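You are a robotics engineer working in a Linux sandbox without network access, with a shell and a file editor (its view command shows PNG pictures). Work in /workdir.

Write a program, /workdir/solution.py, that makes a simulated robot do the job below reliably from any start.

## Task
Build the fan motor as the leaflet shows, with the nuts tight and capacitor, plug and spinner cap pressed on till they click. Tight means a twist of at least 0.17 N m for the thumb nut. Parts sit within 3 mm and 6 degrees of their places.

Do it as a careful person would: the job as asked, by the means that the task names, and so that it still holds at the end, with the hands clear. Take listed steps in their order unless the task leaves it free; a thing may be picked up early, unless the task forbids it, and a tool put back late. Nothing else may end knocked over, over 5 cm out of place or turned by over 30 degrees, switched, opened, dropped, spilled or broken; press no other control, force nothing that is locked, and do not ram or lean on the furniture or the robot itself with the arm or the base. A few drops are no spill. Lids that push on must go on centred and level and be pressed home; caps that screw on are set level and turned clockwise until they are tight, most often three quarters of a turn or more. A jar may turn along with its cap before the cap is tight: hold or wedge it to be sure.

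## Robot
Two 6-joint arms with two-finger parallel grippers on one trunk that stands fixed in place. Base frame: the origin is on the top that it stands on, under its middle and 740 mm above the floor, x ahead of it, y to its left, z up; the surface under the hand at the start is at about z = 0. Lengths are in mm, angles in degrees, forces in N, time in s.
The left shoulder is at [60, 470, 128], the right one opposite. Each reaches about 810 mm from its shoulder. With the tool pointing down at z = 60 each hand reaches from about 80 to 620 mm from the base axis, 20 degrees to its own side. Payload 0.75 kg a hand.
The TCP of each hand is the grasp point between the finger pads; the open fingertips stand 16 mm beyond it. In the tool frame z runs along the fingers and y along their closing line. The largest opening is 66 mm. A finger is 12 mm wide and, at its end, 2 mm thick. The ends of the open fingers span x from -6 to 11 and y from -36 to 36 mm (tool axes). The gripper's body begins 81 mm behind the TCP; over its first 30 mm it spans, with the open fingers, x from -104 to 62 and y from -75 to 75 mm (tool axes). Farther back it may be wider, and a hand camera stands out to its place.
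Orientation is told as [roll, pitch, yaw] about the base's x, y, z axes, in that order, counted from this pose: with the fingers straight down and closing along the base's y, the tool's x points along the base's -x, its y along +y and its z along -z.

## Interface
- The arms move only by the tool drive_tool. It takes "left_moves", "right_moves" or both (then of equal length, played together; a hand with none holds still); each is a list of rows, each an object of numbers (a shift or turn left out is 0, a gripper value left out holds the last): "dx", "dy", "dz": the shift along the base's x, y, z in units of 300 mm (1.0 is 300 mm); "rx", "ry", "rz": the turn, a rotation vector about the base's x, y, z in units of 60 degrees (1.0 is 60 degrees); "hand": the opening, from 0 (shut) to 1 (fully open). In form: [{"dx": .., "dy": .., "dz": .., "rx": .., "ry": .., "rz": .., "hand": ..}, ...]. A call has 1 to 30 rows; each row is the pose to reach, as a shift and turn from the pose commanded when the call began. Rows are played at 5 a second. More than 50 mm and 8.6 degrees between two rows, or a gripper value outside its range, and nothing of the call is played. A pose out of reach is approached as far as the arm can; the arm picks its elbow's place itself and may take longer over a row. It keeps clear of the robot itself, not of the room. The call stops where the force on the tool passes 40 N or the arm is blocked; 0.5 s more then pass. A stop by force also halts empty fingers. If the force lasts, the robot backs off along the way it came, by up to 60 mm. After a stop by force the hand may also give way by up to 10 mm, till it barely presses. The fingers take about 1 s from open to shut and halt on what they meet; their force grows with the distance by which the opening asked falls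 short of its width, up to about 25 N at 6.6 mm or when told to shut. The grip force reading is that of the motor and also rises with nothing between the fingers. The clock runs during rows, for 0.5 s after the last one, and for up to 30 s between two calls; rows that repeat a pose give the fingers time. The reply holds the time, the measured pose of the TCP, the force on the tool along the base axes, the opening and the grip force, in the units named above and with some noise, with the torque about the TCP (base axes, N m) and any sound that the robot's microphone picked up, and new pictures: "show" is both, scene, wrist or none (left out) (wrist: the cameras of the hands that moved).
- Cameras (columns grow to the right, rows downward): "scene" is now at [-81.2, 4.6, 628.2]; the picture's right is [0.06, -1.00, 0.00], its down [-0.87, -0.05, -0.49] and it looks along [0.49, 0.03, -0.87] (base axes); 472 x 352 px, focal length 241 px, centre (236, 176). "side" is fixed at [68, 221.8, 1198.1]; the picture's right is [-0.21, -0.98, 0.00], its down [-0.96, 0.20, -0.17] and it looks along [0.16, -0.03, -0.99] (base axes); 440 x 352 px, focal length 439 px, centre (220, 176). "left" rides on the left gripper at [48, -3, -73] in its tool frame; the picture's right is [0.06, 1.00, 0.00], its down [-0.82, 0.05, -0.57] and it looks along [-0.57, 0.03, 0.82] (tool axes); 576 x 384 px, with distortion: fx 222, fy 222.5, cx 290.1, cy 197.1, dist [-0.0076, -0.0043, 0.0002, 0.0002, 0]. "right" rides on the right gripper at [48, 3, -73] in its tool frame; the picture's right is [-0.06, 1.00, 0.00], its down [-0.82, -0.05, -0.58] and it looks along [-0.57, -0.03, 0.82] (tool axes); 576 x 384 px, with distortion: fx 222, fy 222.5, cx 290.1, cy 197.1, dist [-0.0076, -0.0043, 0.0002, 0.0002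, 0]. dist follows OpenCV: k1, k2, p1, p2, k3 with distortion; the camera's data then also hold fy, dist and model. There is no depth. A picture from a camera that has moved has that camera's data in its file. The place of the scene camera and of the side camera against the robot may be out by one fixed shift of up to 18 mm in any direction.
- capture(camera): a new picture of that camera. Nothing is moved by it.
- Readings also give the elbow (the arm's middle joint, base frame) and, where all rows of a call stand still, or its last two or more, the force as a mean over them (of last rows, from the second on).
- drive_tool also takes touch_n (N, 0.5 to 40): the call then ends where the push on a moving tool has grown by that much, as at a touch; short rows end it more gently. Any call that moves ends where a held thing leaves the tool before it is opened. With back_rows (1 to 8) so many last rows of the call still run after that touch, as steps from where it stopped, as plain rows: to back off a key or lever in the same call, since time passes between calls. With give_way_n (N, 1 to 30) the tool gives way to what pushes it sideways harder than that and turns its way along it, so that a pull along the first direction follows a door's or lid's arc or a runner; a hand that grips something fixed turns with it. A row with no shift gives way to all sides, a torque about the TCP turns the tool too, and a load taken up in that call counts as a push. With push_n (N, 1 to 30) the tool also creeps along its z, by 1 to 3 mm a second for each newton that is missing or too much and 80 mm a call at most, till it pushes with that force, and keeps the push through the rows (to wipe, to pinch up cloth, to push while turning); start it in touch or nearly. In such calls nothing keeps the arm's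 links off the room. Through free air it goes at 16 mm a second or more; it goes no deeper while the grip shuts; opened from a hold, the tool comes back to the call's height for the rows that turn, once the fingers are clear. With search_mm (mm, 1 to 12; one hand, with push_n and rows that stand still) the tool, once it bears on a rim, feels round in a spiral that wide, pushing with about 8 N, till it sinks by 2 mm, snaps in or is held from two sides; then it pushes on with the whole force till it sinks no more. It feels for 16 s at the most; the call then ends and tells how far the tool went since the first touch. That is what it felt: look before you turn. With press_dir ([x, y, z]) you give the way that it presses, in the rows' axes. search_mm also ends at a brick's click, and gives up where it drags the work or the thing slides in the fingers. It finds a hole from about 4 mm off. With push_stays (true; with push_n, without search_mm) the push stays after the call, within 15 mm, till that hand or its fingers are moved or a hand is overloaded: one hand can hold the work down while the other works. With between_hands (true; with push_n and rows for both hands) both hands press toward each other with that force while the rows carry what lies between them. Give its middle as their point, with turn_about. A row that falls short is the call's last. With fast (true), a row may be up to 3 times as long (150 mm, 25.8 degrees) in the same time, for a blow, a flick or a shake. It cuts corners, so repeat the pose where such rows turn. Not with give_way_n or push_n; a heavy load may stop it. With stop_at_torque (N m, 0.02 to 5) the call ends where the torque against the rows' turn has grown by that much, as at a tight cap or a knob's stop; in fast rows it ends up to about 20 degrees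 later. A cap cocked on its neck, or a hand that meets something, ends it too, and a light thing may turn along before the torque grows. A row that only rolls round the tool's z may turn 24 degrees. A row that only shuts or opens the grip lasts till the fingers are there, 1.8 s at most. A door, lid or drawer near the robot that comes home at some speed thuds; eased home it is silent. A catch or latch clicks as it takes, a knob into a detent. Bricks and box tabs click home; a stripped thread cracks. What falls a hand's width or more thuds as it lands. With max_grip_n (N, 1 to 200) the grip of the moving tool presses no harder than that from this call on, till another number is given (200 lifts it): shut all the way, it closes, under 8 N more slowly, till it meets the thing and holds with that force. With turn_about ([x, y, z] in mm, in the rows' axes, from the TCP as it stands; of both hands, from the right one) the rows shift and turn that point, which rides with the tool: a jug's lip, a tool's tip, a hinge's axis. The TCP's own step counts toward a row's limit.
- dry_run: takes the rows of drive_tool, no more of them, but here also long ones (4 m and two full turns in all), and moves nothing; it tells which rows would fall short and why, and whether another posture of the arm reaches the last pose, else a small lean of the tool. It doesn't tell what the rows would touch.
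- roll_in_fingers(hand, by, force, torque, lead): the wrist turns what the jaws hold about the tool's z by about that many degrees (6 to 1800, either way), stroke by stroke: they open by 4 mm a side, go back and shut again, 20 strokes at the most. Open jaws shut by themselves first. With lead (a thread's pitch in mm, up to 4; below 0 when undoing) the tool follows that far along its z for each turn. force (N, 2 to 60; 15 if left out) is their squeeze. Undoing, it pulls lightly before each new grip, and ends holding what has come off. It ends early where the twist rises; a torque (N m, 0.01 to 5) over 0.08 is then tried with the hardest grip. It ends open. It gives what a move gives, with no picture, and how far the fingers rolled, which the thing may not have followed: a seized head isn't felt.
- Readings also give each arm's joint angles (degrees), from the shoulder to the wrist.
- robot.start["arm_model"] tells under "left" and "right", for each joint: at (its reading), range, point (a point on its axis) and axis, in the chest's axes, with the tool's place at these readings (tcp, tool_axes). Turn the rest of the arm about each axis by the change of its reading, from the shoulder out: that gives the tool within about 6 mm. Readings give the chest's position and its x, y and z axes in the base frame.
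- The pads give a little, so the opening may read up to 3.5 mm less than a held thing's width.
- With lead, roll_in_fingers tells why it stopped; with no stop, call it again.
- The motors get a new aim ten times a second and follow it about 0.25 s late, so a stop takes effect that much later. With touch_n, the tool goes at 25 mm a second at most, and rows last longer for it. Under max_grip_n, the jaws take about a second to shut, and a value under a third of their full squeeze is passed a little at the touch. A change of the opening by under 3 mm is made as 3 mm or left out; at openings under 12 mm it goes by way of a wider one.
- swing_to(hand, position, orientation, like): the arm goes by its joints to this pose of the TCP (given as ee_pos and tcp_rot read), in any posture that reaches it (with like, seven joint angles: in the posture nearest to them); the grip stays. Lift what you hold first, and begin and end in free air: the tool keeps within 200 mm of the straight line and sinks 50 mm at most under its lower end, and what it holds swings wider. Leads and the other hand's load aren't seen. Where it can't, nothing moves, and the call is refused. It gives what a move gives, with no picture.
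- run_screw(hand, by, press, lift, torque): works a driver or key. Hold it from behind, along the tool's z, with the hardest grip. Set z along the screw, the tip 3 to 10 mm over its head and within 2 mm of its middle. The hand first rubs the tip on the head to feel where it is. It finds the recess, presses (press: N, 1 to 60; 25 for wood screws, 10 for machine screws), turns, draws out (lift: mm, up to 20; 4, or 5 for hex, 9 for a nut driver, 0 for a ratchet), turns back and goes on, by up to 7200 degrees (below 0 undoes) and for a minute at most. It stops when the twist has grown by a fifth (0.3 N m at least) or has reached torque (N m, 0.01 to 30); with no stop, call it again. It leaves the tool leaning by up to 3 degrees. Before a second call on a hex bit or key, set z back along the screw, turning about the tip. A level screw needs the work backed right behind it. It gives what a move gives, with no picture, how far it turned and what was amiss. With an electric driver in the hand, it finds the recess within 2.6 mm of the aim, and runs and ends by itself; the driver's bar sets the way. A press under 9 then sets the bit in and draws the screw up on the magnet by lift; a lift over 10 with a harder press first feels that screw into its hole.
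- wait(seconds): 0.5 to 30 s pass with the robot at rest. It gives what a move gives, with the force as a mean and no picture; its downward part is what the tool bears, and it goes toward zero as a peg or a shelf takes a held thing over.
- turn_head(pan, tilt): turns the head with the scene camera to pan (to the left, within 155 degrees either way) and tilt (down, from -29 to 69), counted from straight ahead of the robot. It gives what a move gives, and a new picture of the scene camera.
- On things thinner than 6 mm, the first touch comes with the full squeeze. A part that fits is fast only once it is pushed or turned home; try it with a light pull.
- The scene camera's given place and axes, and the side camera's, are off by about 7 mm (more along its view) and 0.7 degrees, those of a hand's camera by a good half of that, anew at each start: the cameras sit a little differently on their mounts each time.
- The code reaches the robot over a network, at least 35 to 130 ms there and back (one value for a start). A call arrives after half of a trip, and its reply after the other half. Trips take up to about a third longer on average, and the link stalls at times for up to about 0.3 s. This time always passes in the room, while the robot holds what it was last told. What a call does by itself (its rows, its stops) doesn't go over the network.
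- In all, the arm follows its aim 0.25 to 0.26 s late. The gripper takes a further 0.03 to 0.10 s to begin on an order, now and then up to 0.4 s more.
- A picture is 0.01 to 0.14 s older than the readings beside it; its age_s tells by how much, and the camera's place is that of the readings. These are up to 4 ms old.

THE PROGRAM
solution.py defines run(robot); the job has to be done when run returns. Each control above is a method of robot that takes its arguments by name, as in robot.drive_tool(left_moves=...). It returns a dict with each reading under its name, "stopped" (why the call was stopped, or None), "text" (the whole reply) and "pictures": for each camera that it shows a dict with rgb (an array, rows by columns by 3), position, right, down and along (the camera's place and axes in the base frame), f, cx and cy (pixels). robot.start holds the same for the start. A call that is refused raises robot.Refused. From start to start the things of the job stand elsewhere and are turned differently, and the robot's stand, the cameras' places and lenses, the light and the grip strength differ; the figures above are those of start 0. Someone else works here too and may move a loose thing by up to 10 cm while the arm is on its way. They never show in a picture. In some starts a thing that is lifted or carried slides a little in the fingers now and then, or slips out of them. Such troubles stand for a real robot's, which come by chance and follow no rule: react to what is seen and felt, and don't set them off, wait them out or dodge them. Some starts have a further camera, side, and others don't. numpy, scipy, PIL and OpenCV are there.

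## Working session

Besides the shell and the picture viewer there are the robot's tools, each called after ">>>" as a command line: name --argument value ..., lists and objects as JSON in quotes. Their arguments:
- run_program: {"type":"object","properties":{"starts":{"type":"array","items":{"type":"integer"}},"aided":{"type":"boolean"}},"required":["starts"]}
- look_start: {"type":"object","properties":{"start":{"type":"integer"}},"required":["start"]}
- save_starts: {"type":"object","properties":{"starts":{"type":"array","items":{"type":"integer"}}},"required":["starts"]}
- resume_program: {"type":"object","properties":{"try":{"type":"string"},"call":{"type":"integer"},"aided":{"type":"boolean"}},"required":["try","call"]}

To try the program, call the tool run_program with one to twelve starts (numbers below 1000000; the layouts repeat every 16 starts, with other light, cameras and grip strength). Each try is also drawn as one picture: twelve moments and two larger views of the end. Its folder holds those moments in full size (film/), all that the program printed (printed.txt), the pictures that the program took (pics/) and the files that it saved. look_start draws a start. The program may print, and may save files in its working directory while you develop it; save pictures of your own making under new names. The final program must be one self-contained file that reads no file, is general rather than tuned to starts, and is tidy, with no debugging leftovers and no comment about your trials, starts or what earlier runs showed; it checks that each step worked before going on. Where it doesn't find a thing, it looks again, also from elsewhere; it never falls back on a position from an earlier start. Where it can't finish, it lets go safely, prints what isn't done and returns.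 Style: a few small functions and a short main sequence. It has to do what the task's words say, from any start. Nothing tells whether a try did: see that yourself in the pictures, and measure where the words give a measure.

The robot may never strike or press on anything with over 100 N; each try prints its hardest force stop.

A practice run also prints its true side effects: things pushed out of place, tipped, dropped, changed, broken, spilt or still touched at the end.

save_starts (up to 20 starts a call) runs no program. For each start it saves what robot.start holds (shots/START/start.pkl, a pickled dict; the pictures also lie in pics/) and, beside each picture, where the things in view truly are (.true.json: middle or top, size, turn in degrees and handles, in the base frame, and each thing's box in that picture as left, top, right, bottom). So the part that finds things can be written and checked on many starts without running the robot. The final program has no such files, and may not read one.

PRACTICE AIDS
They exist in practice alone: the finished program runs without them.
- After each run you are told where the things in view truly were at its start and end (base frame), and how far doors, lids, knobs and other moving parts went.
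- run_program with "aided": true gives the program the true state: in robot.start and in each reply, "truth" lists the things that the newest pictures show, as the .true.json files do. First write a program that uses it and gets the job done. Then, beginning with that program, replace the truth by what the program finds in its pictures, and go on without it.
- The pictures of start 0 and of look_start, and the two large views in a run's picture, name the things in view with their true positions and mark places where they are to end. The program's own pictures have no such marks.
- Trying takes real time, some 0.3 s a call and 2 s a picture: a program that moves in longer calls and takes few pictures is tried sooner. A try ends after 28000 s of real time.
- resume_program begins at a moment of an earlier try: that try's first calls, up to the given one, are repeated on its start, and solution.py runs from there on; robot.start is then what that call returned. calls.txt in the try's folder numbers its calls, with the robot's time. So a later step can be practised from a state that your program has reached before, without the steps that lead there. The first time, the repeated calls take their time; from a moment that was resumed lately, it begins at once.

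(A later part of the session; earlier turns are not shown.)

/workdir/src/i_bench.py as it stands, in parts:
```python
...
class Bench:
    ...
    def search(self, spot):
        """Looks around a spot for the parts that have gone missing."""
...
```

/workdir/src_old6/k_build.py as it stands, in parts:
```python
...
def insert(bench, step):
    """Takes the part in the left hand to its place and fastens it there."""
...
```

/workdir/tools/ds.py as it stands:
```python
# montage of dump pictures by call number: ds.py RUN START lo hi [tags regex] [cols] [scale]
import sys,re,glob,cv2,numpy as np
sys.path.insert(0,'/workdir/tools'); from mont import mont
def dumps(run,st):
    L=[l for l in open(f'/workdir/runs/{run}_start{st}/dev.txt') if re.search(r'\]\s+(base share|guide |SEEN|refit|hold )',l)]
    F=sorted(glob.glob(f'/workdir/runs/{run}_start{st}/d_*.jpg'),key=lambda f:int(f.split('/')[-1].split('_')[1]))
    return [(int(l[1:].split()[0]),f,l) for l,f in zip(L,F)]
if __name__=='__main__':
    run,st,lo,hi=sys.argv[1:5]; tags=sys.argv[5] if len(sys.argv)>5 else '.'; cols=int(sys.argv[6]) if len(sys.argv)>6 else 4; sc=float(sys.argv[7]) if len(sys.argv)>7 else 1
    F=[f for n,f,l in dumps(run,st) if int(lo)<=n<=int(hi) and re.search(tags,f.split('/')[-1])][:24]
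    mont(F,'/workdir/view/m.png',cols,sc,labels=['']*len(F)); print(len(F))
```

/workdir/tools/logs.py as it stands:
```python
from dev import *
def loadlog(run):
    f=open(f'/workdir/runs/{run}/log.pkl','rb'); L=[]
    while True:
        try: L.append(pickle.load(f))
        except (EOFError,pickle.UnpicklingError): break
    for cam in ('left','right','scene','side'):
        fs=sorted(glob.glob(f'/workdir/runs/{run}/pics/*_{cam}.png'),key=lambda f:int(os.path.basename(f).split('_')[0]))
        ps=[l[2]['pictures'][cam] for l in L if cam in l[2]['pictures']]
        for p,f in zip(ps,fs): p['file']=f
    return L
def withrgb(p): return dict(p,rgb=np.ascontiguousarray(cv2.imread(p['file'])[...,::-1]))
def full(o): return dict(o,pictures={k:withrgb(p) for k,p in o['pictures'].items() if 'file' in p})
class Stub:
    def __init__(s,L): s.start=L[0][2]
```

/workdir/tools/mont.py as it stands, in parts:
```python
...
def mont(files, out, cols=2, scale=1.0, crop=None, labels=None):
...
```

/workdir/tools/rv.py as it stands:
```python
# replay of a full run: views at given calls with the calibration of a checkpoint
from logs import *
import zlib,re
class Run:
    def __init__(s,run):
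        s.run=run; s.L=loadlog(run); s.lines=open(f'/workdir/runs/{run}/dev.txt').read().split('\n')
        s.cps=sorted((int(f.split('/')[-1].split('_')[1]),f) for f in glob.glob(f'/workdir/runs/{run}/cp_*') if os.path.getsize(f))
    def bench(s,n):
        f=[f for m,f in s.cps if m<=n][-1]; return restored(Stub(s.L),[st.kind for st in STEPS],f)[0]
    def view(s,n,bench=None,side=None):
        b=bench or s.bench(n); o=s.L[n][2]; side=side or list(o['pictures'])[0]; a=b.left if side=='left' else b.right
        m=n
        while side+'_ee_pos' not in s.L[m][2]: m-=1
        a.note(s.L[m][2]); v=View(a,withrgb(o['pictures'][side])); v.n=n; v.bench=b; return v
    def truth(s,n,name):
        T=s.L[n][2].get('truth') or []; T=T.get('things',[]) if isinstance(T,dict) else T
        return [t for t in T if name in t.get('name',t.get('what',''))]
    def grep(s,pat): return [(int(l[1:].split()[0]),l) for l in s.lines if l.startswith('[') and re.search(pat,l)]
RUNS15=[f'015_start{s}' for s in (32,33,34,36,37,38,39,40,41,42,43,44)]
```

View /workdir/view/m.png

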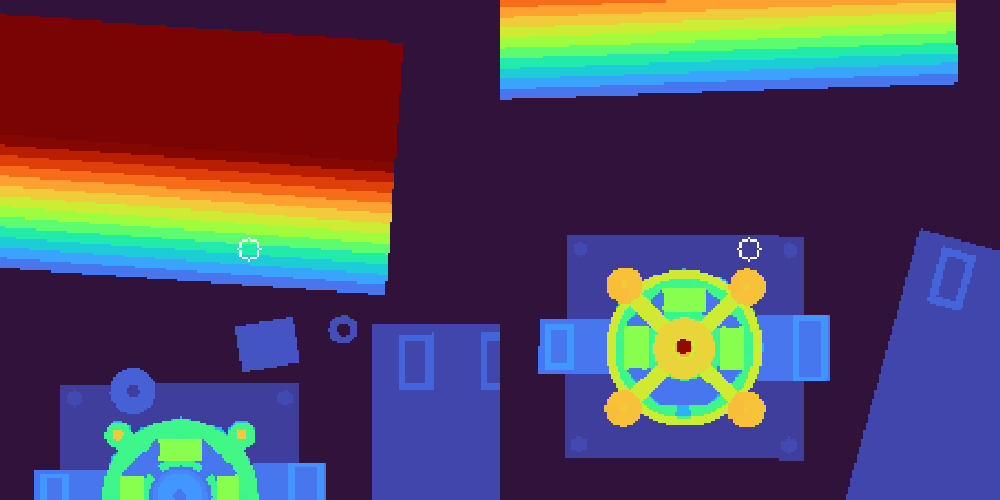

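```bash
cd /workdir; cat > /tmp/t4.py <<'EOF'
import sys; sys.path.insert(0,'/workdir/tools')
from rv import *
ev=collections.defaultdict(list)
for run in RUNS15:
    f=sorted(glob.glob(f'/workdir/runs/{run}/cp_*_s0.z'))[0]
    for n,at,q,e in pickle.loads(zlib.decompress(open(f,'rb').read()))['loose']: ev[n].append(e)
print({k:np.sort(v)[[0,1,2,len(v)//2]].round().tolist() for k,v in ev.items()})
EOF
python3 /tmp/t4.py; awk '/^\[6([5-9][0-9]) /' runs/015_start39/dev.txt | grep -v "trim\|base" | cut -c1-120 | sed 's/TRUE.*//' | head -40; cat > /tmp/m.py <<'EOF'
import sys; sys.path.insert(0,'/workdir/tools')
from ds import *
F=[]
for st,lo,hi in ((39,655,701),(36,585,648),(32,520,567),(42,690,760)):
    D=[f for n,f,l in dumps('015',st) if lo<=n<=hi and re.search('hold|built',f)]; F+=[D[i] for i in (0,1,-2,-1)]
mont([cv2.resize(cv2.imread(f)[50:350,50:350],(380,380)) if 0 else cv2.imread(f) for f in F],'/workdir/view/m.png',4,0.9,labels=['']*16)
EOF
python3 /tmp/m.py
```

```text
{'end shield': [327.0, 354.0, 365.0, 438.0], 'impeller': [192.0, 209.0, 217.0, 261.0], 'stator yoke': [174.0, 182.0, 185.0, 218.0], 'rotor': [52.0, 62.0, 67.0, 80.0], 'capacitor': [186.0, 193.0, 194.0, 269.0], 'bearing': [198.0, 204.0, 205.0, 271.0], 'plug': [119.0, 122.0, 137.0, 191.0], 'red pole': [96.0, 119.0, 121.0, 160.0], 'drive collar': [51.0, 52.0, 75.0, 122.0], 'yellow pole': [75.0, 101.0, 117.0, 157.0], 'thumb nut': [62.0, 69.0, 79.0, 113.0], 'spinner cap': [81.0, 93.0, 100.0, 127.0], 'spacer': [82.0, 86.0, 88.0, 93.0]}
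[650 2487s]    hold plug gap 22.8 len 347 [0.44 0.44] [-1.04 -0.47  1.13  1.23  1.4   0.94] 
[652 2496s]    hold plug gap 22.8 len 341 [0.44 0.44] [-0.34  0.07  1.2   0.14  1.48  0.31] 
[653 2499s]    hold plug gap 22.8 len 329 [0.43 0.43] [-0.02 -0.28  0.18  0.64  0.29 -0.04] 
[658 2504s]   over rim 9 [ 1.24 -0.39 11.39  0.17 -0.32 -0.44] push -3.2
[659 2506s]   dipped 9 [ 1.03  0.14  6.55  0.55  0.2  -0.41] push 5.6
[661 2508s]   sunk [ 1.2   0.02  6.53  0.36  0.09 -0.31] push 2.0
[661 2508s]  PECK plug (0, 0) height 6.5 blocked -2.5
[662 2510s]    hold plug gap 22.8 len 333 [0.44 0.44] [-0.31  0.41  0.34 -0.95 -0.16  0.12] 
[667 2515s]   over rim 9 [ 0.61 -0.84 10.95 -0.82  0.1   0.49] push -1.6
[668 2517s]   dipped 9 [-0.4  -0.53  5.62 -0.34  0.62  0.5 ] push 7.7
[670 2519s]   sunk [-0.1  -0.95  5.68 -0.42  0.32  0.4 ] push -0.4
[670 2519s]  PECK plug (-1.1, 0) height 5.7 blocked -3.3
[671 2520s]    hold plug gap 22.8 len 323 [0.44 0.44] [ 0.95 -0.34  0.05  0.72  1.89  0.47] 
[676 2525s]   over rim 9 [-0.54  0.05 10.18  0.56 -0.15 -0.8 ] push -2.1
[677 2527s]   dipped 9 [-1.95  0.41  6.06  1.14  0.37 -0.96] push 6.2
[679 2529s]   sunk [-1.88  0.33  6.04  0.84  0.26 -0.76] push 3.1
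[679 2529s]  PECK plug (1.1, 0) height 6.0 blocked -3.0
[680 2531s]    hold plug gap 22.8 len 321 [0.38 0.38] [ 1.01 -0.18 -0.06  0.44  1.94 -0.65] 
[685 2536s]   over rim 9 [-0.54 -0.71 11.29  0.24 -0.58  0.59] push -1.1
[686 2538s]   dipped 9 [-1.54  0.49  4.7   1.02  0.05  0.65] push 7.4
[688 2540s]   sunk [-1.43  0.43  4.67  0.6   0.03  0.45] push 0.2
[688 2540s]  PECK plug (-0.5, 0.8) height 4.7 blocked -4.3
[689 2541s]    hold plug gap 22.8 len 312 [0.39 0.31] [ -6.77   0.08  -0.34  -0.19 -15.12  -0.39] 
[694 2547s]   over rim 9 [ 0.72 -1.74 12.3  -0.25 -1.04 -0.29] push -0.1
[695 2549s]   dipped 9 [-1.78 -0.83  4.32  0.41  0.06 -0.37] push 5.3
[695 2549s]  PECK plug (-0.5, -0.8) height 4.3 IN
[697 2551s]   pressed 14 short by 16.5 push -0.4 None
[699 2555s]   pressed 22 short by 15.7 push 3.8 None
```

View /workdir/view/m.png

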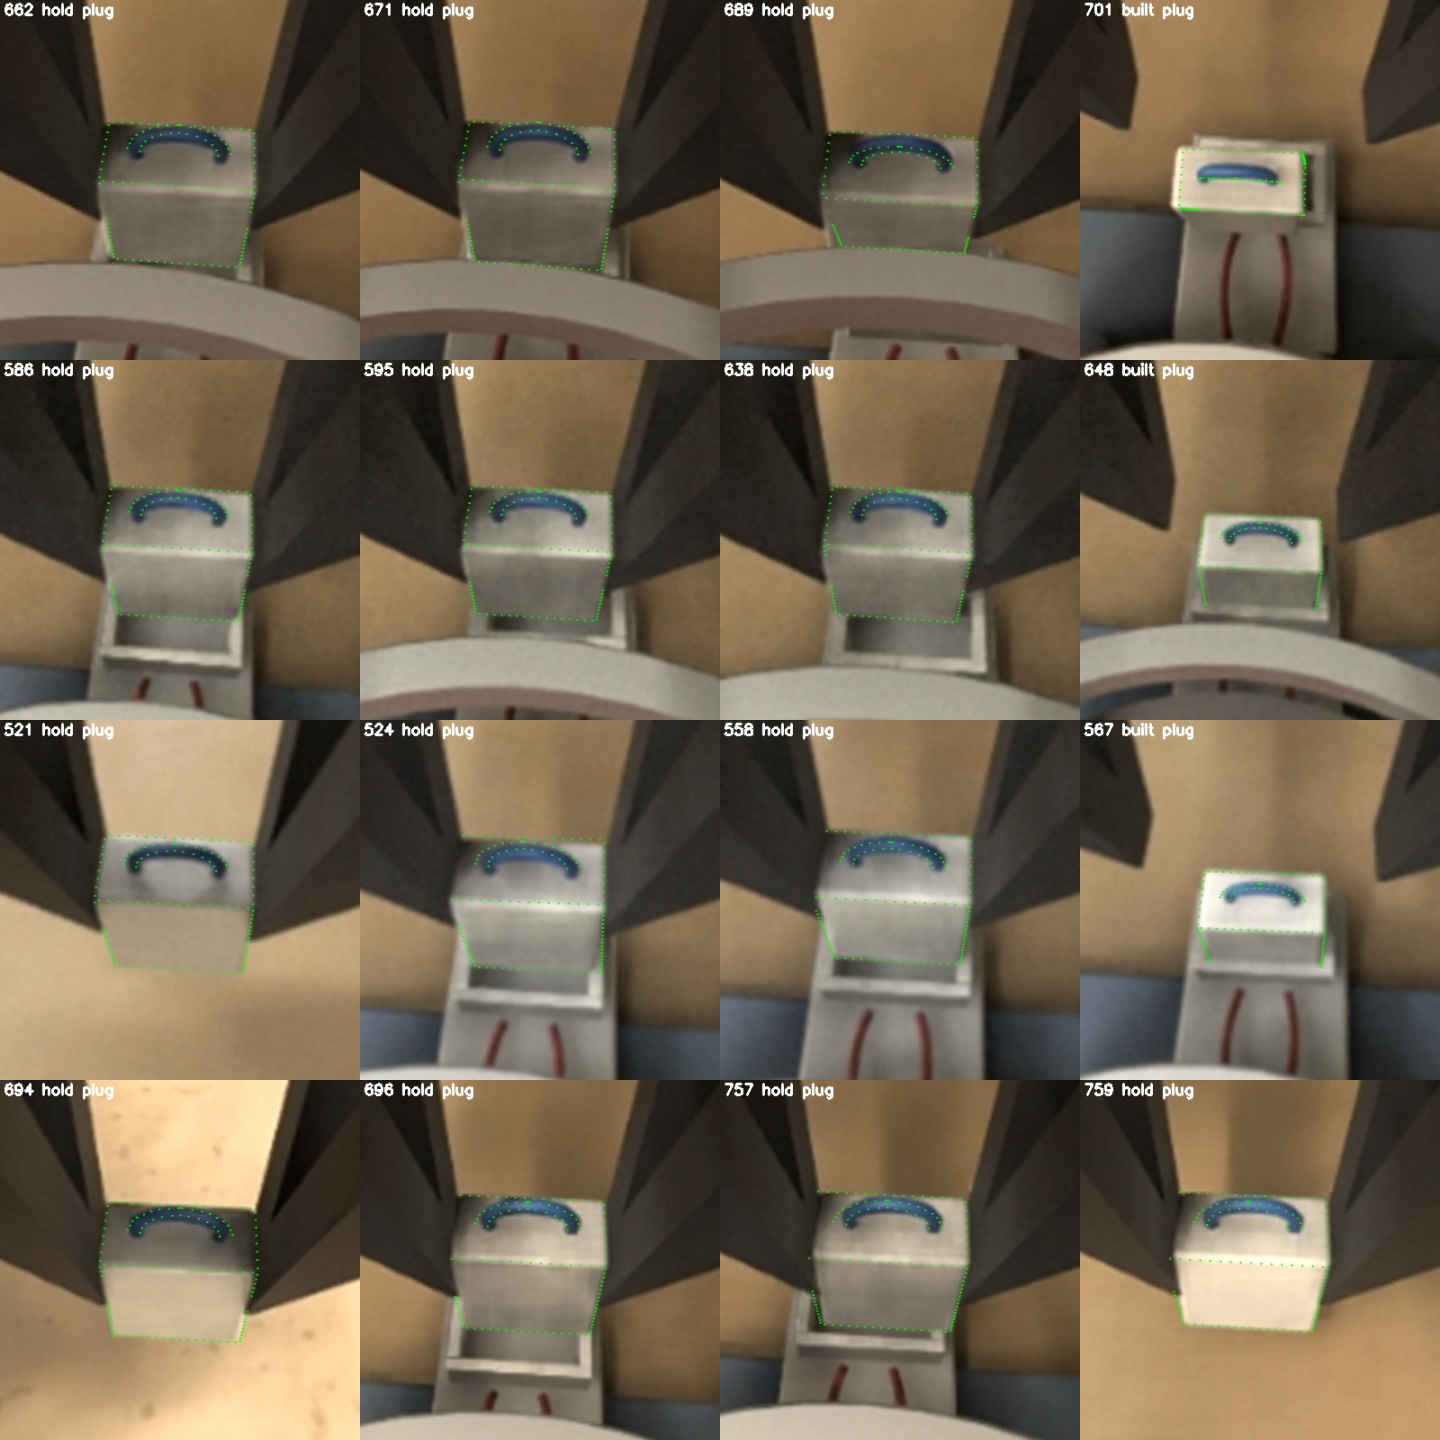

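```bash
cd /workdir; cat > /tmp/s.py <<'EOF'
import re,glob,numpy as np,collections
np.set_printoptions(precision=1,suppress=True,linewidth=200)
D=collections.defaultdict(list)
for f in sorted(glob.glob('/workdir/runs/015_start*/dev.txt')):
    L=open(f).read().split('\n')
    for i,l in enumerate(L):
        m=re.search(r' plan .* (left|right) cost \S+ lean (\d+) width (\d+)',l)
        if m: plan=m
        m=re.search(r'hold (.*) gap (\S+) len \S+ \[(.*?)\] \[(.*?)\]',l)
        if m and 'gripped' in L[i-1] and int(plan[2])<=15: D[m[1].replace('yellow','red'),plan[3]].append([float(m[2]),*map(float,m[4].split())])
for k in sorted(D):
    a=np.array(D[k]); print(k,len(a),'gap %.1f'%np.median(a[:,0]),'med',np.median(a[:,1:],0),'mad',1.48*np.median(abs(a[:,1:]-np.median(a[:,1:],0)),0)[[0,1,2,4]],'dz',np.sort(a[:,3])[::max(len(a)//8,1)])
EOF
python3 /tmp/s.py; cat > /tmp/t4.py <<'EOF'
import sys; sys.path.insert(0,'/workdir/tools')
from rv import *
S={}
for run in ('015_start32','015_start44'):
    for name,kw,o in loadlog(run):
        for t in o.get('truth') or []:
            if t['tilt']==0: S[t['name']]=t['size']
print(S)
EOF
python3 /tmp/t4.py
```

```text
('bearing', '30') 28 gap 28.5 med [ 0.   0.3 -0.5  0.1  0.7  0. ] mad [0.3 0.3 0.6 0.6] dz [-1.6 -1.  -0.7 -0.6 -0.5 -0.5 -0.2  0.   0.3  0.7]
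('capacitor', '38') 5 gap 36.8 med [-0.6  0.4  1.  -0.6 -0.1 -0.3] mad [0.3 0.  0.2 0.5] dz [-2.9  0.8  1.   1.1  1.1]
('drive collar', '22') 8 gap 20.6 med [-0.6  0.4  0.7 -1.   0.6 -0. ] mad [0.5 0.3 0.6 0.9] dz [-1.1  0.1  0.4  0.5  0.8  0.9  1.4  2.1]
('end shield', '40') 9 gap 39.4 med [-0.1  0.2 -0.  -0.  -0.1 -0. ] mad [0.2 0.3 0.4 0.1] dz [-0.4 -0.3 -0.1 -0.1 -0.   0.1  0.2  0.3  0.3]
('impeller', '41') 13 gap 40.0 med [-0.5  0.7 -0.7 -2.2 -0.2  0.3] mad [0.8 0.9 1.3 0.9] dz [-3.  -2.1 -1.7 -1.7 -1.2 -1.2 -0.7 -0.3 -0.2 -0.1  0.2  0.3  0.6]
('plug', '24') 8 gap 22.8 med [-0.8 -0.1  0.8  0.9  0.8  0.5] mad [0.3 0.2 0.3 0.9] dz [0.5 0.7 0.8 0.8 0.9 1.1 1.3 2.4]
('red pole', '13') 66 gap 12.6 med [-0.6  0.3 -0.   0.1 -0.7 -0. ] mad [0.4 0.4 0.4 0.4] dz [-0.9 -0.6 -0.2 -0.1 -0.   0.1  0.3  0.6  1.1]
('red pole', '28') 2 gap 26.2 med [-0.4 -0.2  0.2  0.4  0.3 -0.1] mad [0.  0.3 0.1 0.2] dz [0.2 0.3]
('rotor', '8') 22 gap 7.4 med [ 0.2  0.5  0.  -0.1  0.2 -0. ] mad [1.3 0.7 0.  0.6] dz [-0.1  0.   0.   0.   0.   0.   0.   0.   0.   0.   0.1]
('spacer', '18') 12 gap 16.7 med [-0.9  0.3  0.1 -0.1 -2.   0. ] mad [0.3 0.2 1.  1.5] dz [-0.7 -0.7 -0.1 -0.  -0.  -0.   0.2  0.6  0.9  1.1  1.2  1.4]
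('spinner cap', '26') 4 gap 24.7 med [ 0.2  0.2 -0.   0.1  0.7 -0. ] mad [0.3 0.2 0.4 0. ] dz [-0.4 -0.2  0.2  0.5]
('stator yoke', '27') 13 gap 27.3 med [-0.   0.1  0.2 -0.2  0.  -0.1] mad [0.2 0.2 0.3 0.1] dz [-0.2 -0.1 -0.1 -0.  -0.  -0.   0.2  0.2  0.3  0.3  0.4  0.4  0.9]
('thumb nut', '23') 52 gap 21.4 med [-0.5  0.2  0.2  0.4  0.1 -0. ] mad [0.3 0.2 0.7 2.1] dz [-1.2 -0.4 -0.2 -0.1  0.2  0.4  0.6  0.8  1.4]
{'motor bearing': [30.0, 30.0, 9.0], 'stator yoke': [104.0, 104.0, 26.0], 'red wound pole': [28.0, 28.0, 51.0], 'yellow wound pole': [28.0, 28.0, 51.0], 'rotor': [42.0, 42.0, 142.0], 'brass spacer': [18.0, 18.0, 14.0], 'front end shield': [105.0, 105.0, 39.0], 'drive collar': [22.0, 22.0, 10.0], 'fan impeller': [175.0, 187.0, 26.0], 'thumb nut': [23.0, 23.0, 15.0], 'link plug': [12.0, 24.0, 28.0], 'fan capacitor': [16.0, 38.0, 30.0]}
```

```bash
cd /workdir; ls; ls src tools exp; wc -l src/*; cat tools/mk.sh
```

```text
dev.txt
exp
pics
runs
shots
solution.py
src
src_old1
src_old2
src_old3
src_old4
src_old5
src_old6
start0
tools
view
exp:
dry7.py
e1.py
e10.py
e11.py
e2.py
e3.py
e4.py
e5.py
e6.py
e7.py
e8.py
e9.py
lib0.py

src:
a_geom.py
b_solid.py
c_models.py
d_arm.py
e_view.py
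f_find.py
g_calibrate.py
h_plan.py
i_bench.py
j_handle.py
k_build.py
l_finish.py

tools:
an1.py
an2.py
an3.py
an4.py
brief.py
cal0.py
cal1.py
cal2.py
cal3.py
calls.py
det1.py
det2.py
dev.py
devlog.py
dm.py
dry.py
ds.py
ed.py
f1.py
f2.py
f3.py
f4.py
f_arm.py
f_base.py
f_base2.py
f_base3.py
f_base4.py
f_fing.py
fake.py
gt.py
hb.py
hs.py
hs2.py
ins.sh
inv.py
invall.sh
ip.py
jf.py
jf2.py
jf3.py
kin.py
logs.py
m_base.py
m_board.py
m_board2.py
m_board3.py
m_fing.py
m_parts.py
m_pole.py
mk.sh
mont.py
occ.py
paint.py
pf.py
ph.py
pl.py
plall.sh
pv.py
q1.py
q2.py
q3.py
q4.py
rp.py
rv.py
shots.py
show.py
sl.sh
sv.py
t1.py
t2.py
t3.py
t4.py
t5.py
t6.py
t7.py
t8.py
t9.py
tcal.py
trims.py
vis0.py
   105 src/a_geom.py
   186 src/b_solid.py
   147 src/c_models.py
   179 src/d_arm.py
   242 src/e_view.py
   238 src/f_find.py
    68 src/g_calibrate.py
   153 src/h_plan.py
   177 src/i_bench.py
   194 src/j_handle.py
   128 src/k_build.py
   169 src/l_finish.py
  1986 total
#!/bin/bash
# usage: mk.sh exp/e4.py
cd /workdir; cat src/*.py tools/devlog.py $1 > solution.py
```

```bash
cd /workdir; cat src/d_arm.py src/j_handle.py
```

```text
# ---------------------------------------------------------------- arms

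UPPER_ARM, FOREARM, WRIST_TO_TCP = np.array([59.55, 0, 300]), 300.0, 199.7
JOINT_RANGES = np.array([(-170, 170), (-100, 67), (16, 174), (-150, 150), (10, 123), (-172, 172)])
# Degrees that each joint sags for a mm of lever of the elbow, the wrist, the tool and a load of 1 kg, and degrees
# that it trails unloaded.
SAG = np.array([(0, 0, 0, 0), (7, 14, 11, 20), (0, 11, 3, 11), (0, 0, 21, 50), (0, 0, 21, 50), (0, 0, 0, 0)]) / 1e4
FRICTION = np.array([0.18, 0.42, 0.25, 0.18, 0.2, 0.25])
SHOULDER = np.eye(6)[1]
FINGERS_DOWN = pose(np.diag([-1.0, 1, -1]))


def read_pose(reply, side):
    angles = Rotation.from_euler('xyz', reply[side + '_tcp_rot'], degrees=True)
    return pose(angles.as_matrix(), reply[side + '_ee_pos']) @ FINGERS_DOWN


def camera_pose(picture):
    u, _, v = np.linalg.svd(np.transpose([picture['right'], picture['down'], picture['along']]))
    return pose(u @ v, picture['position'])


class Arm:
    """One arm. Its joints sag under their commands and trail them as they move, so the commands lead by as much."""

    def __init__(self, robot, side):
        self.robot, self.side, self.sign = robot, side, 1 if side == 'left' else -1
        self.shoulder = np.add(robot.start['arm_model'][side]['point'][1], robot.start['chest position']).round()
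        self.offsets, self.white, self.clicked = np.zeros(6), None, False
        self.load, self.held_gap, self.fetched_from, self.shunned = None, 0, None, []
        self.note(robot.start)
        self.lead = self.lead_for(self.joints, 0)
        self.mount = inverse(self.tool) @ camera_pose(robot.start['pictures'][side])

    def note(self, reply):
        self.reply = reply
        self.joints = self.solve(read_pose(reply, self.side))[0] + self.offsets
        self.gap = reply[self.side + '_finger_gap']
        self.push = reply[self.side + '_ft_force'][2]
        self.clicked |= any(sound in reply.get('heard', '') for sound in ('click', 'snap'))

    @property
    def tool(self):
        return self.chain(self.joints)[0]

    def chain(self, joints):
        """The tool's pose at these joint angles, and a point and a direction of each joint's axis."""
        axes = (-self.sign * Z, Y, Y, -self.sign * X, Y, -self.sign * X)
        links = (0 * X, UPPER_ARM, FOREARM * X, 0 * X, 0 * X, WRIST_TO_TCP * X)
        frame, points, directions = shift(*self.shoulder), [], []
        for angle, axis, link in zip(joints - np.array([0, 0, 90, 0, 0, 0]), axes, links):
            points.append(frame[:3, 3])
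            directions.append(frame[:3, :3] @ axis)
            frame = frame @ turn(axis, angle) @ shift(*link)
        return frame @ turn(Y, 90), np.array(points), np.array(directions)

    def solve(self, tools):
        """The joint angles for one tool pose or a stack of them, and how many degrees of range each has to spare."""
        x, y, z = np.moveaxis(tools[..., :3, 3] - WRIST_TO_TCP * tools[..., :3, 2] - self.shoulder, -1, 0)
        upper, kink = np.linalg.norm(UPPER_ARM), np.arctan2(UPPER_ARM[0], UPPER_ARM[2])
        bend = np.arccos(np.clip((x * x + y * y + z * z - upper ** 2 - FOREARM ** 2) / (2 * upper * FOREARM), -1, 1))
        lean = np.arctan2(np.hypot(x, y), z) - np.arctan2(FOREARM * np.sin(bend), upper + FOREARM * np.cos(bend))
        heading = np.arctan2(y, x)
        forearm = Rotation.from_euler('yz', np.stack([lean + bend - np.pi / 2, heading], -1).reshape(-1, 2))
        m = np.swapaxes(forearm.as_matrix(), 1, 2).reshape(tools[..., :3, :3].shape) @ tools[..., :3, :3]
        joints = np.degrees(np.stack([
            -self.sign * heading, lean - kink, bend + kink, -self.sign * np.arctan2(m[..., 1, 2], -m[..., 2, 2]),
            np.arccos(m[..., 0, 2].clip(-1, 1)), -self.sign * np.arctan2(m[..., 0, 1], -m[..., 0, 0])], -1))
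        return joints, np.minimum(joints - JOINT_RANGES[:, 0], JOINT_RANGES[:, 1] - joints).min(axis=-1)

    def line(self, goal, joints):
        """Joint angles along the straight line to a tool pose, from where these joint angles put the tool."""
        start = self.chain(joints)[0]
        step = difference(goal, start)
        count = int(max(np.linalg.norm(step[:3]) / 20, np.degrees(np.linalg.norm(step[3:])) / 8)) + 1
        path = self.solve(np.array([nudged(start, step * n / count) for n in range(1, count + 1)]))[0]
        return list(np.unwrap(np.r_[[joints], path], period=360, axis=0)[1:])

    def lead_for(self, joints, ways):
        """How far the command lies from these joint angles while each joint moves up (1) or down (-1) or rests (0)."""
        tool, pivots, axes = self.chain(joints)
        load, mass = (apply(tool, self.load.middle), self.load.kind.mass) if self.load else (tool[:3, 3], 0)
        levers = np.cross(axes[:, None], np.array([pivots[2], pivots[3], tool[:3, 3], load]) - pivots[:, None]) @ -Z
        sag = (SAG * levers) @ [1, 1, 1, mass]
        return ways * (FRICTION + 0.45 * np.abs(sag)) - sag

    def within_friction(self, factor):
        return self.lead.clip(self.lead_for(self.joints, -factor), self.lead_for(self.joints, factor))

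    def commands(self, path, speed):
        """Joint commands that take the joints along a path at up to so many mm a second, and the way that each
        joint moves last. The first command only takes up the friction."""
        result, ways = [], np.zeros(6)
        for last, joints in zip([self.joints, *path], path):
            turned = np.where(np.abs(joints - last) > 0.05, np.sign(joints - last), ways)
            if not result or np.any(turned != ways):
                result.append(last + self.lead_for(last, 0.7 * turned))
            ways, gone = turned, difference(self.chain(joints)[0], self.chain(last)[0])
            count = int(max(np.linalg.norm(gone[:3]) / (speed / 5), np.degrees(np.linalg.norm(gone[3:])) / 7.5)) + 1
            result += list(np.linspace(result[-1], joints + self.lead_for(joints, ways), count + 1)[1:])
        return result, ways

    def send(self, commands, opening=None, **options):
        """One call that plays joint commands, or none; tells whether it was stopped."""
        poses = [self.chain(joints - self.offsets)[0] for joints in [self.joints + self.lead, *commands]]
        steps = [difference(goal, poses[0]) / np.repeat([300, np.pi / 3], 3) for goal in poses[1:]]
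        rows = [dict(zip(('dx', 'dy', 'dz', 'rx', 'ry', 'rz'), step.tolist())) for step in steps] or [{}, {}]
        if opening is not None:
            rows = [dict(row, hand=min(opening / 66, 1)) for row in rows]
        command = commands[-1] if len(commands) else self.joints + self.lead
        self.note(self.robot.drive_tool(**{self.side + '_moves': rows}, **options))
        self.lead, stopped = command - self.joints, self.reply['stopped']
        if stopped:
            self.lead = self.lead_for(self.joints, -0.7 * SHOULDER) * ('the measured one' not in stopped)
        if self.load and self.gap < self.held_gap - 3:
            load, self.load = self.load, None
            raise Mishap(f'the {load.kind.name} slipped out of the fingers', apply(self.tool, load.middle))
        return bool(stopped)

    def drive(self, path, speed=200, touching=False, show='none', **options):
        """Takes the joints along a path and tells whether they were stopped. A move through free air also shows how
        far the commands truly lead."""
        (commands, ways), chunk = self.commands(path, speed), 22
        if 'touch_n' in options:
            self.send([commands.pop(0)])
        commands += commands[-1:] * (show != 'none')
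        for first in range(0, len(commands), chunk):
            if self.send(commands[first:first + chunk], show=show if first + chunk >= len(commands) else 'none', **options):
                return True
        if not touching:
            self.lead += np.where(ways, 0.6 * (self.lead_for(self.joints, ways) - self.lead), 0)
            self.lead = self.within_friction(1.4)
        return False

    def move(self, goal, **options):
        """A straight line to a tool pose."""
        return self.drive(self.line(goal, self.joints), **options)

    def touch(self, goal, force=10, speed=25):
        """A straight line to a tool pose that ends where the hand bears on something; tells whether it does."""
        return self.move(goal, touching=True, touch_n=force, speed=speed)

    def feel(self, goal):
        """Like touch, but a touch only counts if it comes twice in one place, as friction feels much the same."""
        for _ in range(4):
            before = self.tool
            if not self.touch(goal):
                return False
            if np.linalg.norm((self.tool - before)[:3, 3]) < 2.5:
                break
        return True

    def grip(self, opening, **options):
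        self.send([], opening, **options)

    def trim(self, goal, point, tolerance, tries=3):
        """Works off what friction leaves of the way to a tool pose, as seen at a point in the tool's axes. Small
        errors go by the shoulder and the wrist alone, whose moves scatter least."""
        used, scale = [1, 3, 4, 5], np.array([1, 1, 1, 50])
        for number in range(tries):
            tool, pivots, axes = self.chain(self.joints)
            here = apply(tool, point)
            slopes = twist(pivots, axes, here)[[0, 1, 2, 5]][:, used] * scale[:, None]
            step = np.linalg.solve(slopes, np.r_[apply(goal, point) - here, difference(goal, tool)[5]] * scale)
            sizes = np.abs(step) * np.linalg.norm(slopes, axis=0)
            needed = sizes > np.maximum(tolerance * (1 + number / 4), [1, 0, 0, 0])
            log('    trim off', apply(goal, point) - here, 'tilt', difference(goal, tool)[3:] * 57.3, 'lead', self.lead - self.lead_for(self.joints, 0), 'push', self.push)
            if not needed.any():
                return
            if sizes[1:3].max() > 2.5:
                self.move(goal, speed=40)
            else:
                self.drive([self.joints + np.degrees(step * needed) @ np.eye(6)[used]])

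    def dipped(self, joints, mm):
        """The joint angles at which a turn of the shoulder alone has lowered the tool by so many mm."""
        return joints + SHOULDER * np.degrees(mm / np.linalg.norm((self.chain(joints)[0][:3, 3] - self.shoulder)[:2]))


# ---------------------------------------------------------------- picking up and putting down

SPARE_OPENINGS = np.array([SPARE_OPENING, 15, 22])


def swung(degrees, slide=0):
    """In the tool's axes, a turn about the line between the finger pads, and a slide along the fingers."""
    return shift(*PADS + slide * Z) @ turn(Y, degrees) @ shift(*-PADS)


def pick_costs(arm, kind, at, relief):
    """What it costs to take a part with each of its grips, and the pose, among those that look alike, to take it at."""
    grips = GRIPS[kind]
    table = costs(arm, (at @ kind.alike)[:, None] @ grips.holds, grips.widths + SPARE_OPENING, relief)
    return table.min(axis=0) + grips.costs, at @ kind.alike[table.argmin(axis=0)]


def best_put(bench, arm, kind, holds, widths, extras, relief, near):
    """The best way to set a part down for the left hand from one of these holds, each with its extra cost: the
    whole cost, the hold's number and the part's pose. If it is laid on its side, standing it up is part of the cost."""
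    def best(places, onward):
        table = costs(arm, places[:, None] @ holds, widths + SPARE_OPENING, relief) + onward[:, None] + extras
        place, hold = np.unravel_index(table.argmin(), table.shape)
        return table.min(), hold, places[place]

    rests, upright = resting(kind)
    spots, onward = free_spots({arm, bench.left}, relief, np.linalg.norm(apply(rests[0], kind.hull)[:, :2], axis=1).max(), near)
    places, onward = (spots[:, None] @ YAWS).reshape(-1, 1, 4, 4) @ rests, onward.repeat(len(YAWS))[:, None]
    stood = best(places[:, upright].reshape(-1, 4, 4), onward.repeat(upright.sum()))
    grips = Grips(*(column[GRIPS[kind].halfway] for column in GRIPS[kind]))
    if stood[0] < extras.min() + 5.5 or not len(grips.holds):
        return stood
    tables = np.array([costs(other, places[:, :, None] @ grips.holds, grips.widths + SPARE_OPENING, relief) for other in bench.arms])
    standing = (tables + onward[..., None])[:, :, upright].min(axis=(1, 2), keepdims=True) + grips.costs
    onward = onward + 4 + (tables + standing).min(axis=(0, 3))
    kept = np.isfinite(onward) & ~upright & (relief.settle(kind, places)[..., 2, 3] < places[..., 2, 3] + 0.5)
    return min(stood, best(places[kept], onward[kept]), key=lambda put: put[0]) if kept.any() else stood


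def refit(bench, part, view):
    """Updates a loose part from a close view; a part that doesn't show there is lost."""
    mm, degrees = (1, 3) if part.leans else (0.5, 0.5)
    rested = bench.ground().settle(part.kind, part.at, 2 * part.leans)
    expected = rested if abs((rested - part.at)[2, 3]) < 3.5 else part.at
    prior = stiffness((3, 3, mm), (degrees, degrees, 6), lever=part.middle - part.at[:3, 3])
    seen = track(part.kind, view, expected, prior, bench.near(part.middle, part))
    log('   refit', part.kind.name, 'q %.2f' % seen.quality, np.array(DBG[-2:])[:, 2].astype(float), difference(seen.at, part.at) * DEG)
    dump(view, [(part.kind, seen.at)], 'refit')
    if seen.quality < 0.42:
        bench.loose.remove(part)
        raise Mishap(f'the {part.kind.name} is no longer where it was', part.middle)
    part.at = seen.at


def check_hold(arm, view):
    """Measures how the part lies in the fingers, where it may have swung or slid. The rotor, which is seen along
    its shaft, shows too little of its depth."""
    load, slides = arm.load, (0,) if arm.load.kind is ROTOR else (0, -3.5, 3.5, -7, 7)
    expected = view.tool @ load.at
    prior = stiffness((1.5, 0.4, 0.1 if load.kind is ROTOR else 1), (3, 5, 1.5), view.tool, apply(view.tool, PADS) - expected[:3, 3])
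    fits = []
    for swings in ((0, -10, 10), (-22, 22, -36, 36)):
        starts = [view.tool @ swung(degrees, slide) @ load.at for degrees in swings for slide in slides]
        fits += [fit(load.kind, [view], at, prior, view.hand[:2], masked=False) for at in starts]
        best = max(fits, key=lambda fitted: fitted.share * (1.2 if fitted is fits[0] else 1))
        if best.share > 0.3:
            break
    log('   hold', load.kind.name, 'gap %.1f len %.0f' % (arm.gap, best.length), np.array([best.share, fits[0].share]), difference(inverse(view.tool) @ best.at, load.at) * DEG, off_truth(apply(best.at, load.kind.middle)))
    dump(view, [(load.kind, best.at)], 'hold')
    if best.share > 0.2:
        load.at = inverse(view.tool) @ best.at


def pick(bench, arm, part, hold, width):
    """Takes a loose part, with the tool at a pose given in the part's axes, and lifts it."""
    opening = roomy(arm, part.at @ hold, width + SPARE_OPENINGS, bench.relief(but=part))
    for _ in range(3):
        before = part.middle
        refit(bench, part, bench.look(arm, part.at @ hold @ shift(z=-APPROACH), opening=opening))
        if np.linalg.norm(part.middle - before) < 4:
            break
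    goal = part.at @ hold
    if not arm.feel(goal):
        arm.trim(goal, PADS, 0.9)
    log('   at grip', difference(inverse(goal) @ arm.tool, np.eye(4)) * DEG, 'push', arm.push)
    if np.linalg.norm((arm.tool - goal)[:3, 3]) < 4:
        arm.grip(0)
    log('   gripped gap %.1f (width %.1f) force %.1f' % (arm.gap, width, arm.reply[arm.side + '_finger_force']))
    if not 0.82 * width - 4 < arm.gap < width + 2:
        arm.shunned.append(goal)
        let_go(arm, opening)
        bench.loose.remove(part)
        raise Mishap(f'the fingers missed the {part.kind.name}', part.middle)
    bench.loose.remove(part)
    at = inverse(arm.tool) @ part.at
    arm.load, arm.held_gap, arm.fetched_from = Part(part.kind, shift(y=-apply(at @ hold, PADS)[1]) @ at), arm.gap, part.at
    arm.move(shift(z=35) @ arm.tool, speed=60, show='wrist')
    check_hold(arm, seen_by(arm))


def let_go(arm, opening):
    """Opens the hand and draws it back; gives the view from there."""
    arm.load = None
    arm.grip(max(opening, arm.gap))
    arm.move(arm.tool @ shift(z=-APPROACH), speed=70, show='wrist')
    return seen_by(arm)


def put_down(bench, arm):
    """Sets the part in a hand down on a free spot that the left hand reaches, or else where it came from. It may
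    come down a little askew, and right itself."""
    load, width, relief, askew = arm.load, arm.gap + 2, bench.relief(), np.array([0, -3, 3, -6, 6])
    holds = np.array([inverse(load.at) @ swung(degrees) for degrees in askew])
    cost, best, place = best_put(bench, arm, load.kind, holds, width, np.abs(askew) * (0.3 + load.kind.mass), relief, arm.tool[:3, 3] * [1, 1, 0])
    place = place if np.isfinite(cost) else arm.fetched_from
    log('  put', load.kind.name, 'cost', cost, 'at', place[:3, 3], 'axis', place[:3, 2])
    set_down(bench, arm, place, swung(askew[best]), roomy(arm, place @ holds[best], width + SPARE_OPENINGS, relief))


def set_down(bench, arm, place, swing, opening):
    load = arm.load
    check_hold(arm, bench.look(arm, shift(z=18) @ place @ inverse(load.at) @ swing))
    goal = place @ inverse(load.at) @ swing
    arm.move(shift(z=5) @ goal, speed=50)
    arm.touch(shift(z=-8) @ goal, 6, 12)
    log('   down', difference(arm.tool @ load.at, place) * DEG, 'push', arm.push)
    part = Part(load.kind, shift(*(apply(arm.tool, load.middle) - apply(place, load.kind.middle))[:2]) @ place)
    bench.loose.append(part)
    refit(bench, part, let_go(arm, opening))


# A plan gives its cost, the arm, the part, the pose to take it at, the grip, and whether it can then go straight in.
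Plan = collections.namedtuple('Plan', 'cost arm part at grip direct')


def moving_plans(bench, part, relief):
    """For each arm, the best way to take a part and set it down elsewhere."""
    grips = GRIPS[part.kind]
    for arm in bench.arms:
        picking, poses = pick_costs(arm, part.kind, part.at, relief)
        some = np.union1d(np.argsort(picking)[:40], np.flatnonzero(grips.halfway | (grips.leans > 125)))
        some = some[np.isfinite(picking[some])]
        if len(some):
            cost, best, _ = best_put(bench, arm, part.kind, grips.holds[some], grips.widths[some], picking[some], relief, part.middle * [1, 1, 0])
            yield Plan(3 + cost, arm, part, poses[some[best]], some[best], False)


def best_plan(bench, parts, fitting):
    """The best way to get one of these parts nearer its place, given what it costs to fit it with each grip."""
    plans, reliefs = [], [bench.relief(but=part) for part in parts]
    for part, relief in zip(parts, reliefs):
        picking, poses = pick_costs(bench.left, part.kind, part.at, relief)
        best = np.argmin(picking + fitting)
        plans.append(Plan(picking[best] + fitting[best], bench.left, part, poses[best], best, True))
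    for part, relief in zip(parts, reliefs):
        if min(plan.cost for plan in plans) > 4 + 2 * (len(plans) > len(parts)):
            plans += moving_plans(bench, part, relief)
    log(' plans', np.array([plan.cost for plan in plans]))
    return min(plans, key=lambda plan: plan.cost)


def carry_out(bench, plan):
    grips, plan.part.at = GRIPS[plan.part.kind], plan.at
    log(' plan', plan.part.kind.name, plan.part.middle, 'direct' if plan.direct else 'move', plan.arm.side, 'cost %.1f lean %.0f width %.0f tool tilt %.0f' % (plan.cost, grips.leans[plan.grip], grips.widths[plan.grip], angle_between((plan.at @ grips.holds[plan.grip])[:3, 2], -Z)))
    pick(bench, plan.arm, plan.part, grips.holds[plan.grip], grips.widths[plan.grip])
    if not plan.direct:
        put_down(bench, plan.arm)


def fetch(bench, kind, place, lean):
    """Gets a part into the left hand, held so that it can go to its place with the hand leaning no more than so
    many degrees. A part that is out of reach or lies on its side is first set down nearer or upright."""
    grips = GRIPS[kind]
    fitting = costs(bench.left, (place @ kind.alike)[:, None] @ grips.holds, grips.widths + 7, bench.relief()).min(axis=0)
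    fitting = np.where(grips.leans <= lean, fitting + grips.leans / 12, np.inf)
    log(' fitting', fitting.min(), grips.leans[fitting.argmin()], grips.widths[fitting.argmin()], grips.costs[fitting.argmin()])
    if not np.isfinite(fitting.min()):
        raise Unfinished(f'the hand has no room to fit the {kind.name}')
    for _ in range(5):
        if not any(part.kind is kind for part in bench.loose):
            bench.take_inventory()
        parts = [part for part in bench.loose if part.kind is kind]
        if not parts:
            raise Unfinished(f'no {kind.name} was found')
        parts = [part for part in parts if part.overlaps(Part(kind, place))] or parts
        plan = best_plan(bench, parts, fitting - fitting.min())
        if not np.isfinite(plan.cost):
            raise Unfinished(f'the hand has no room to take the {kind.name}')
        carry_out(bench, plan)
        if plan.direct:
            return
    raise Mishap(f'the {kind.name} could not be brought within reach')
```

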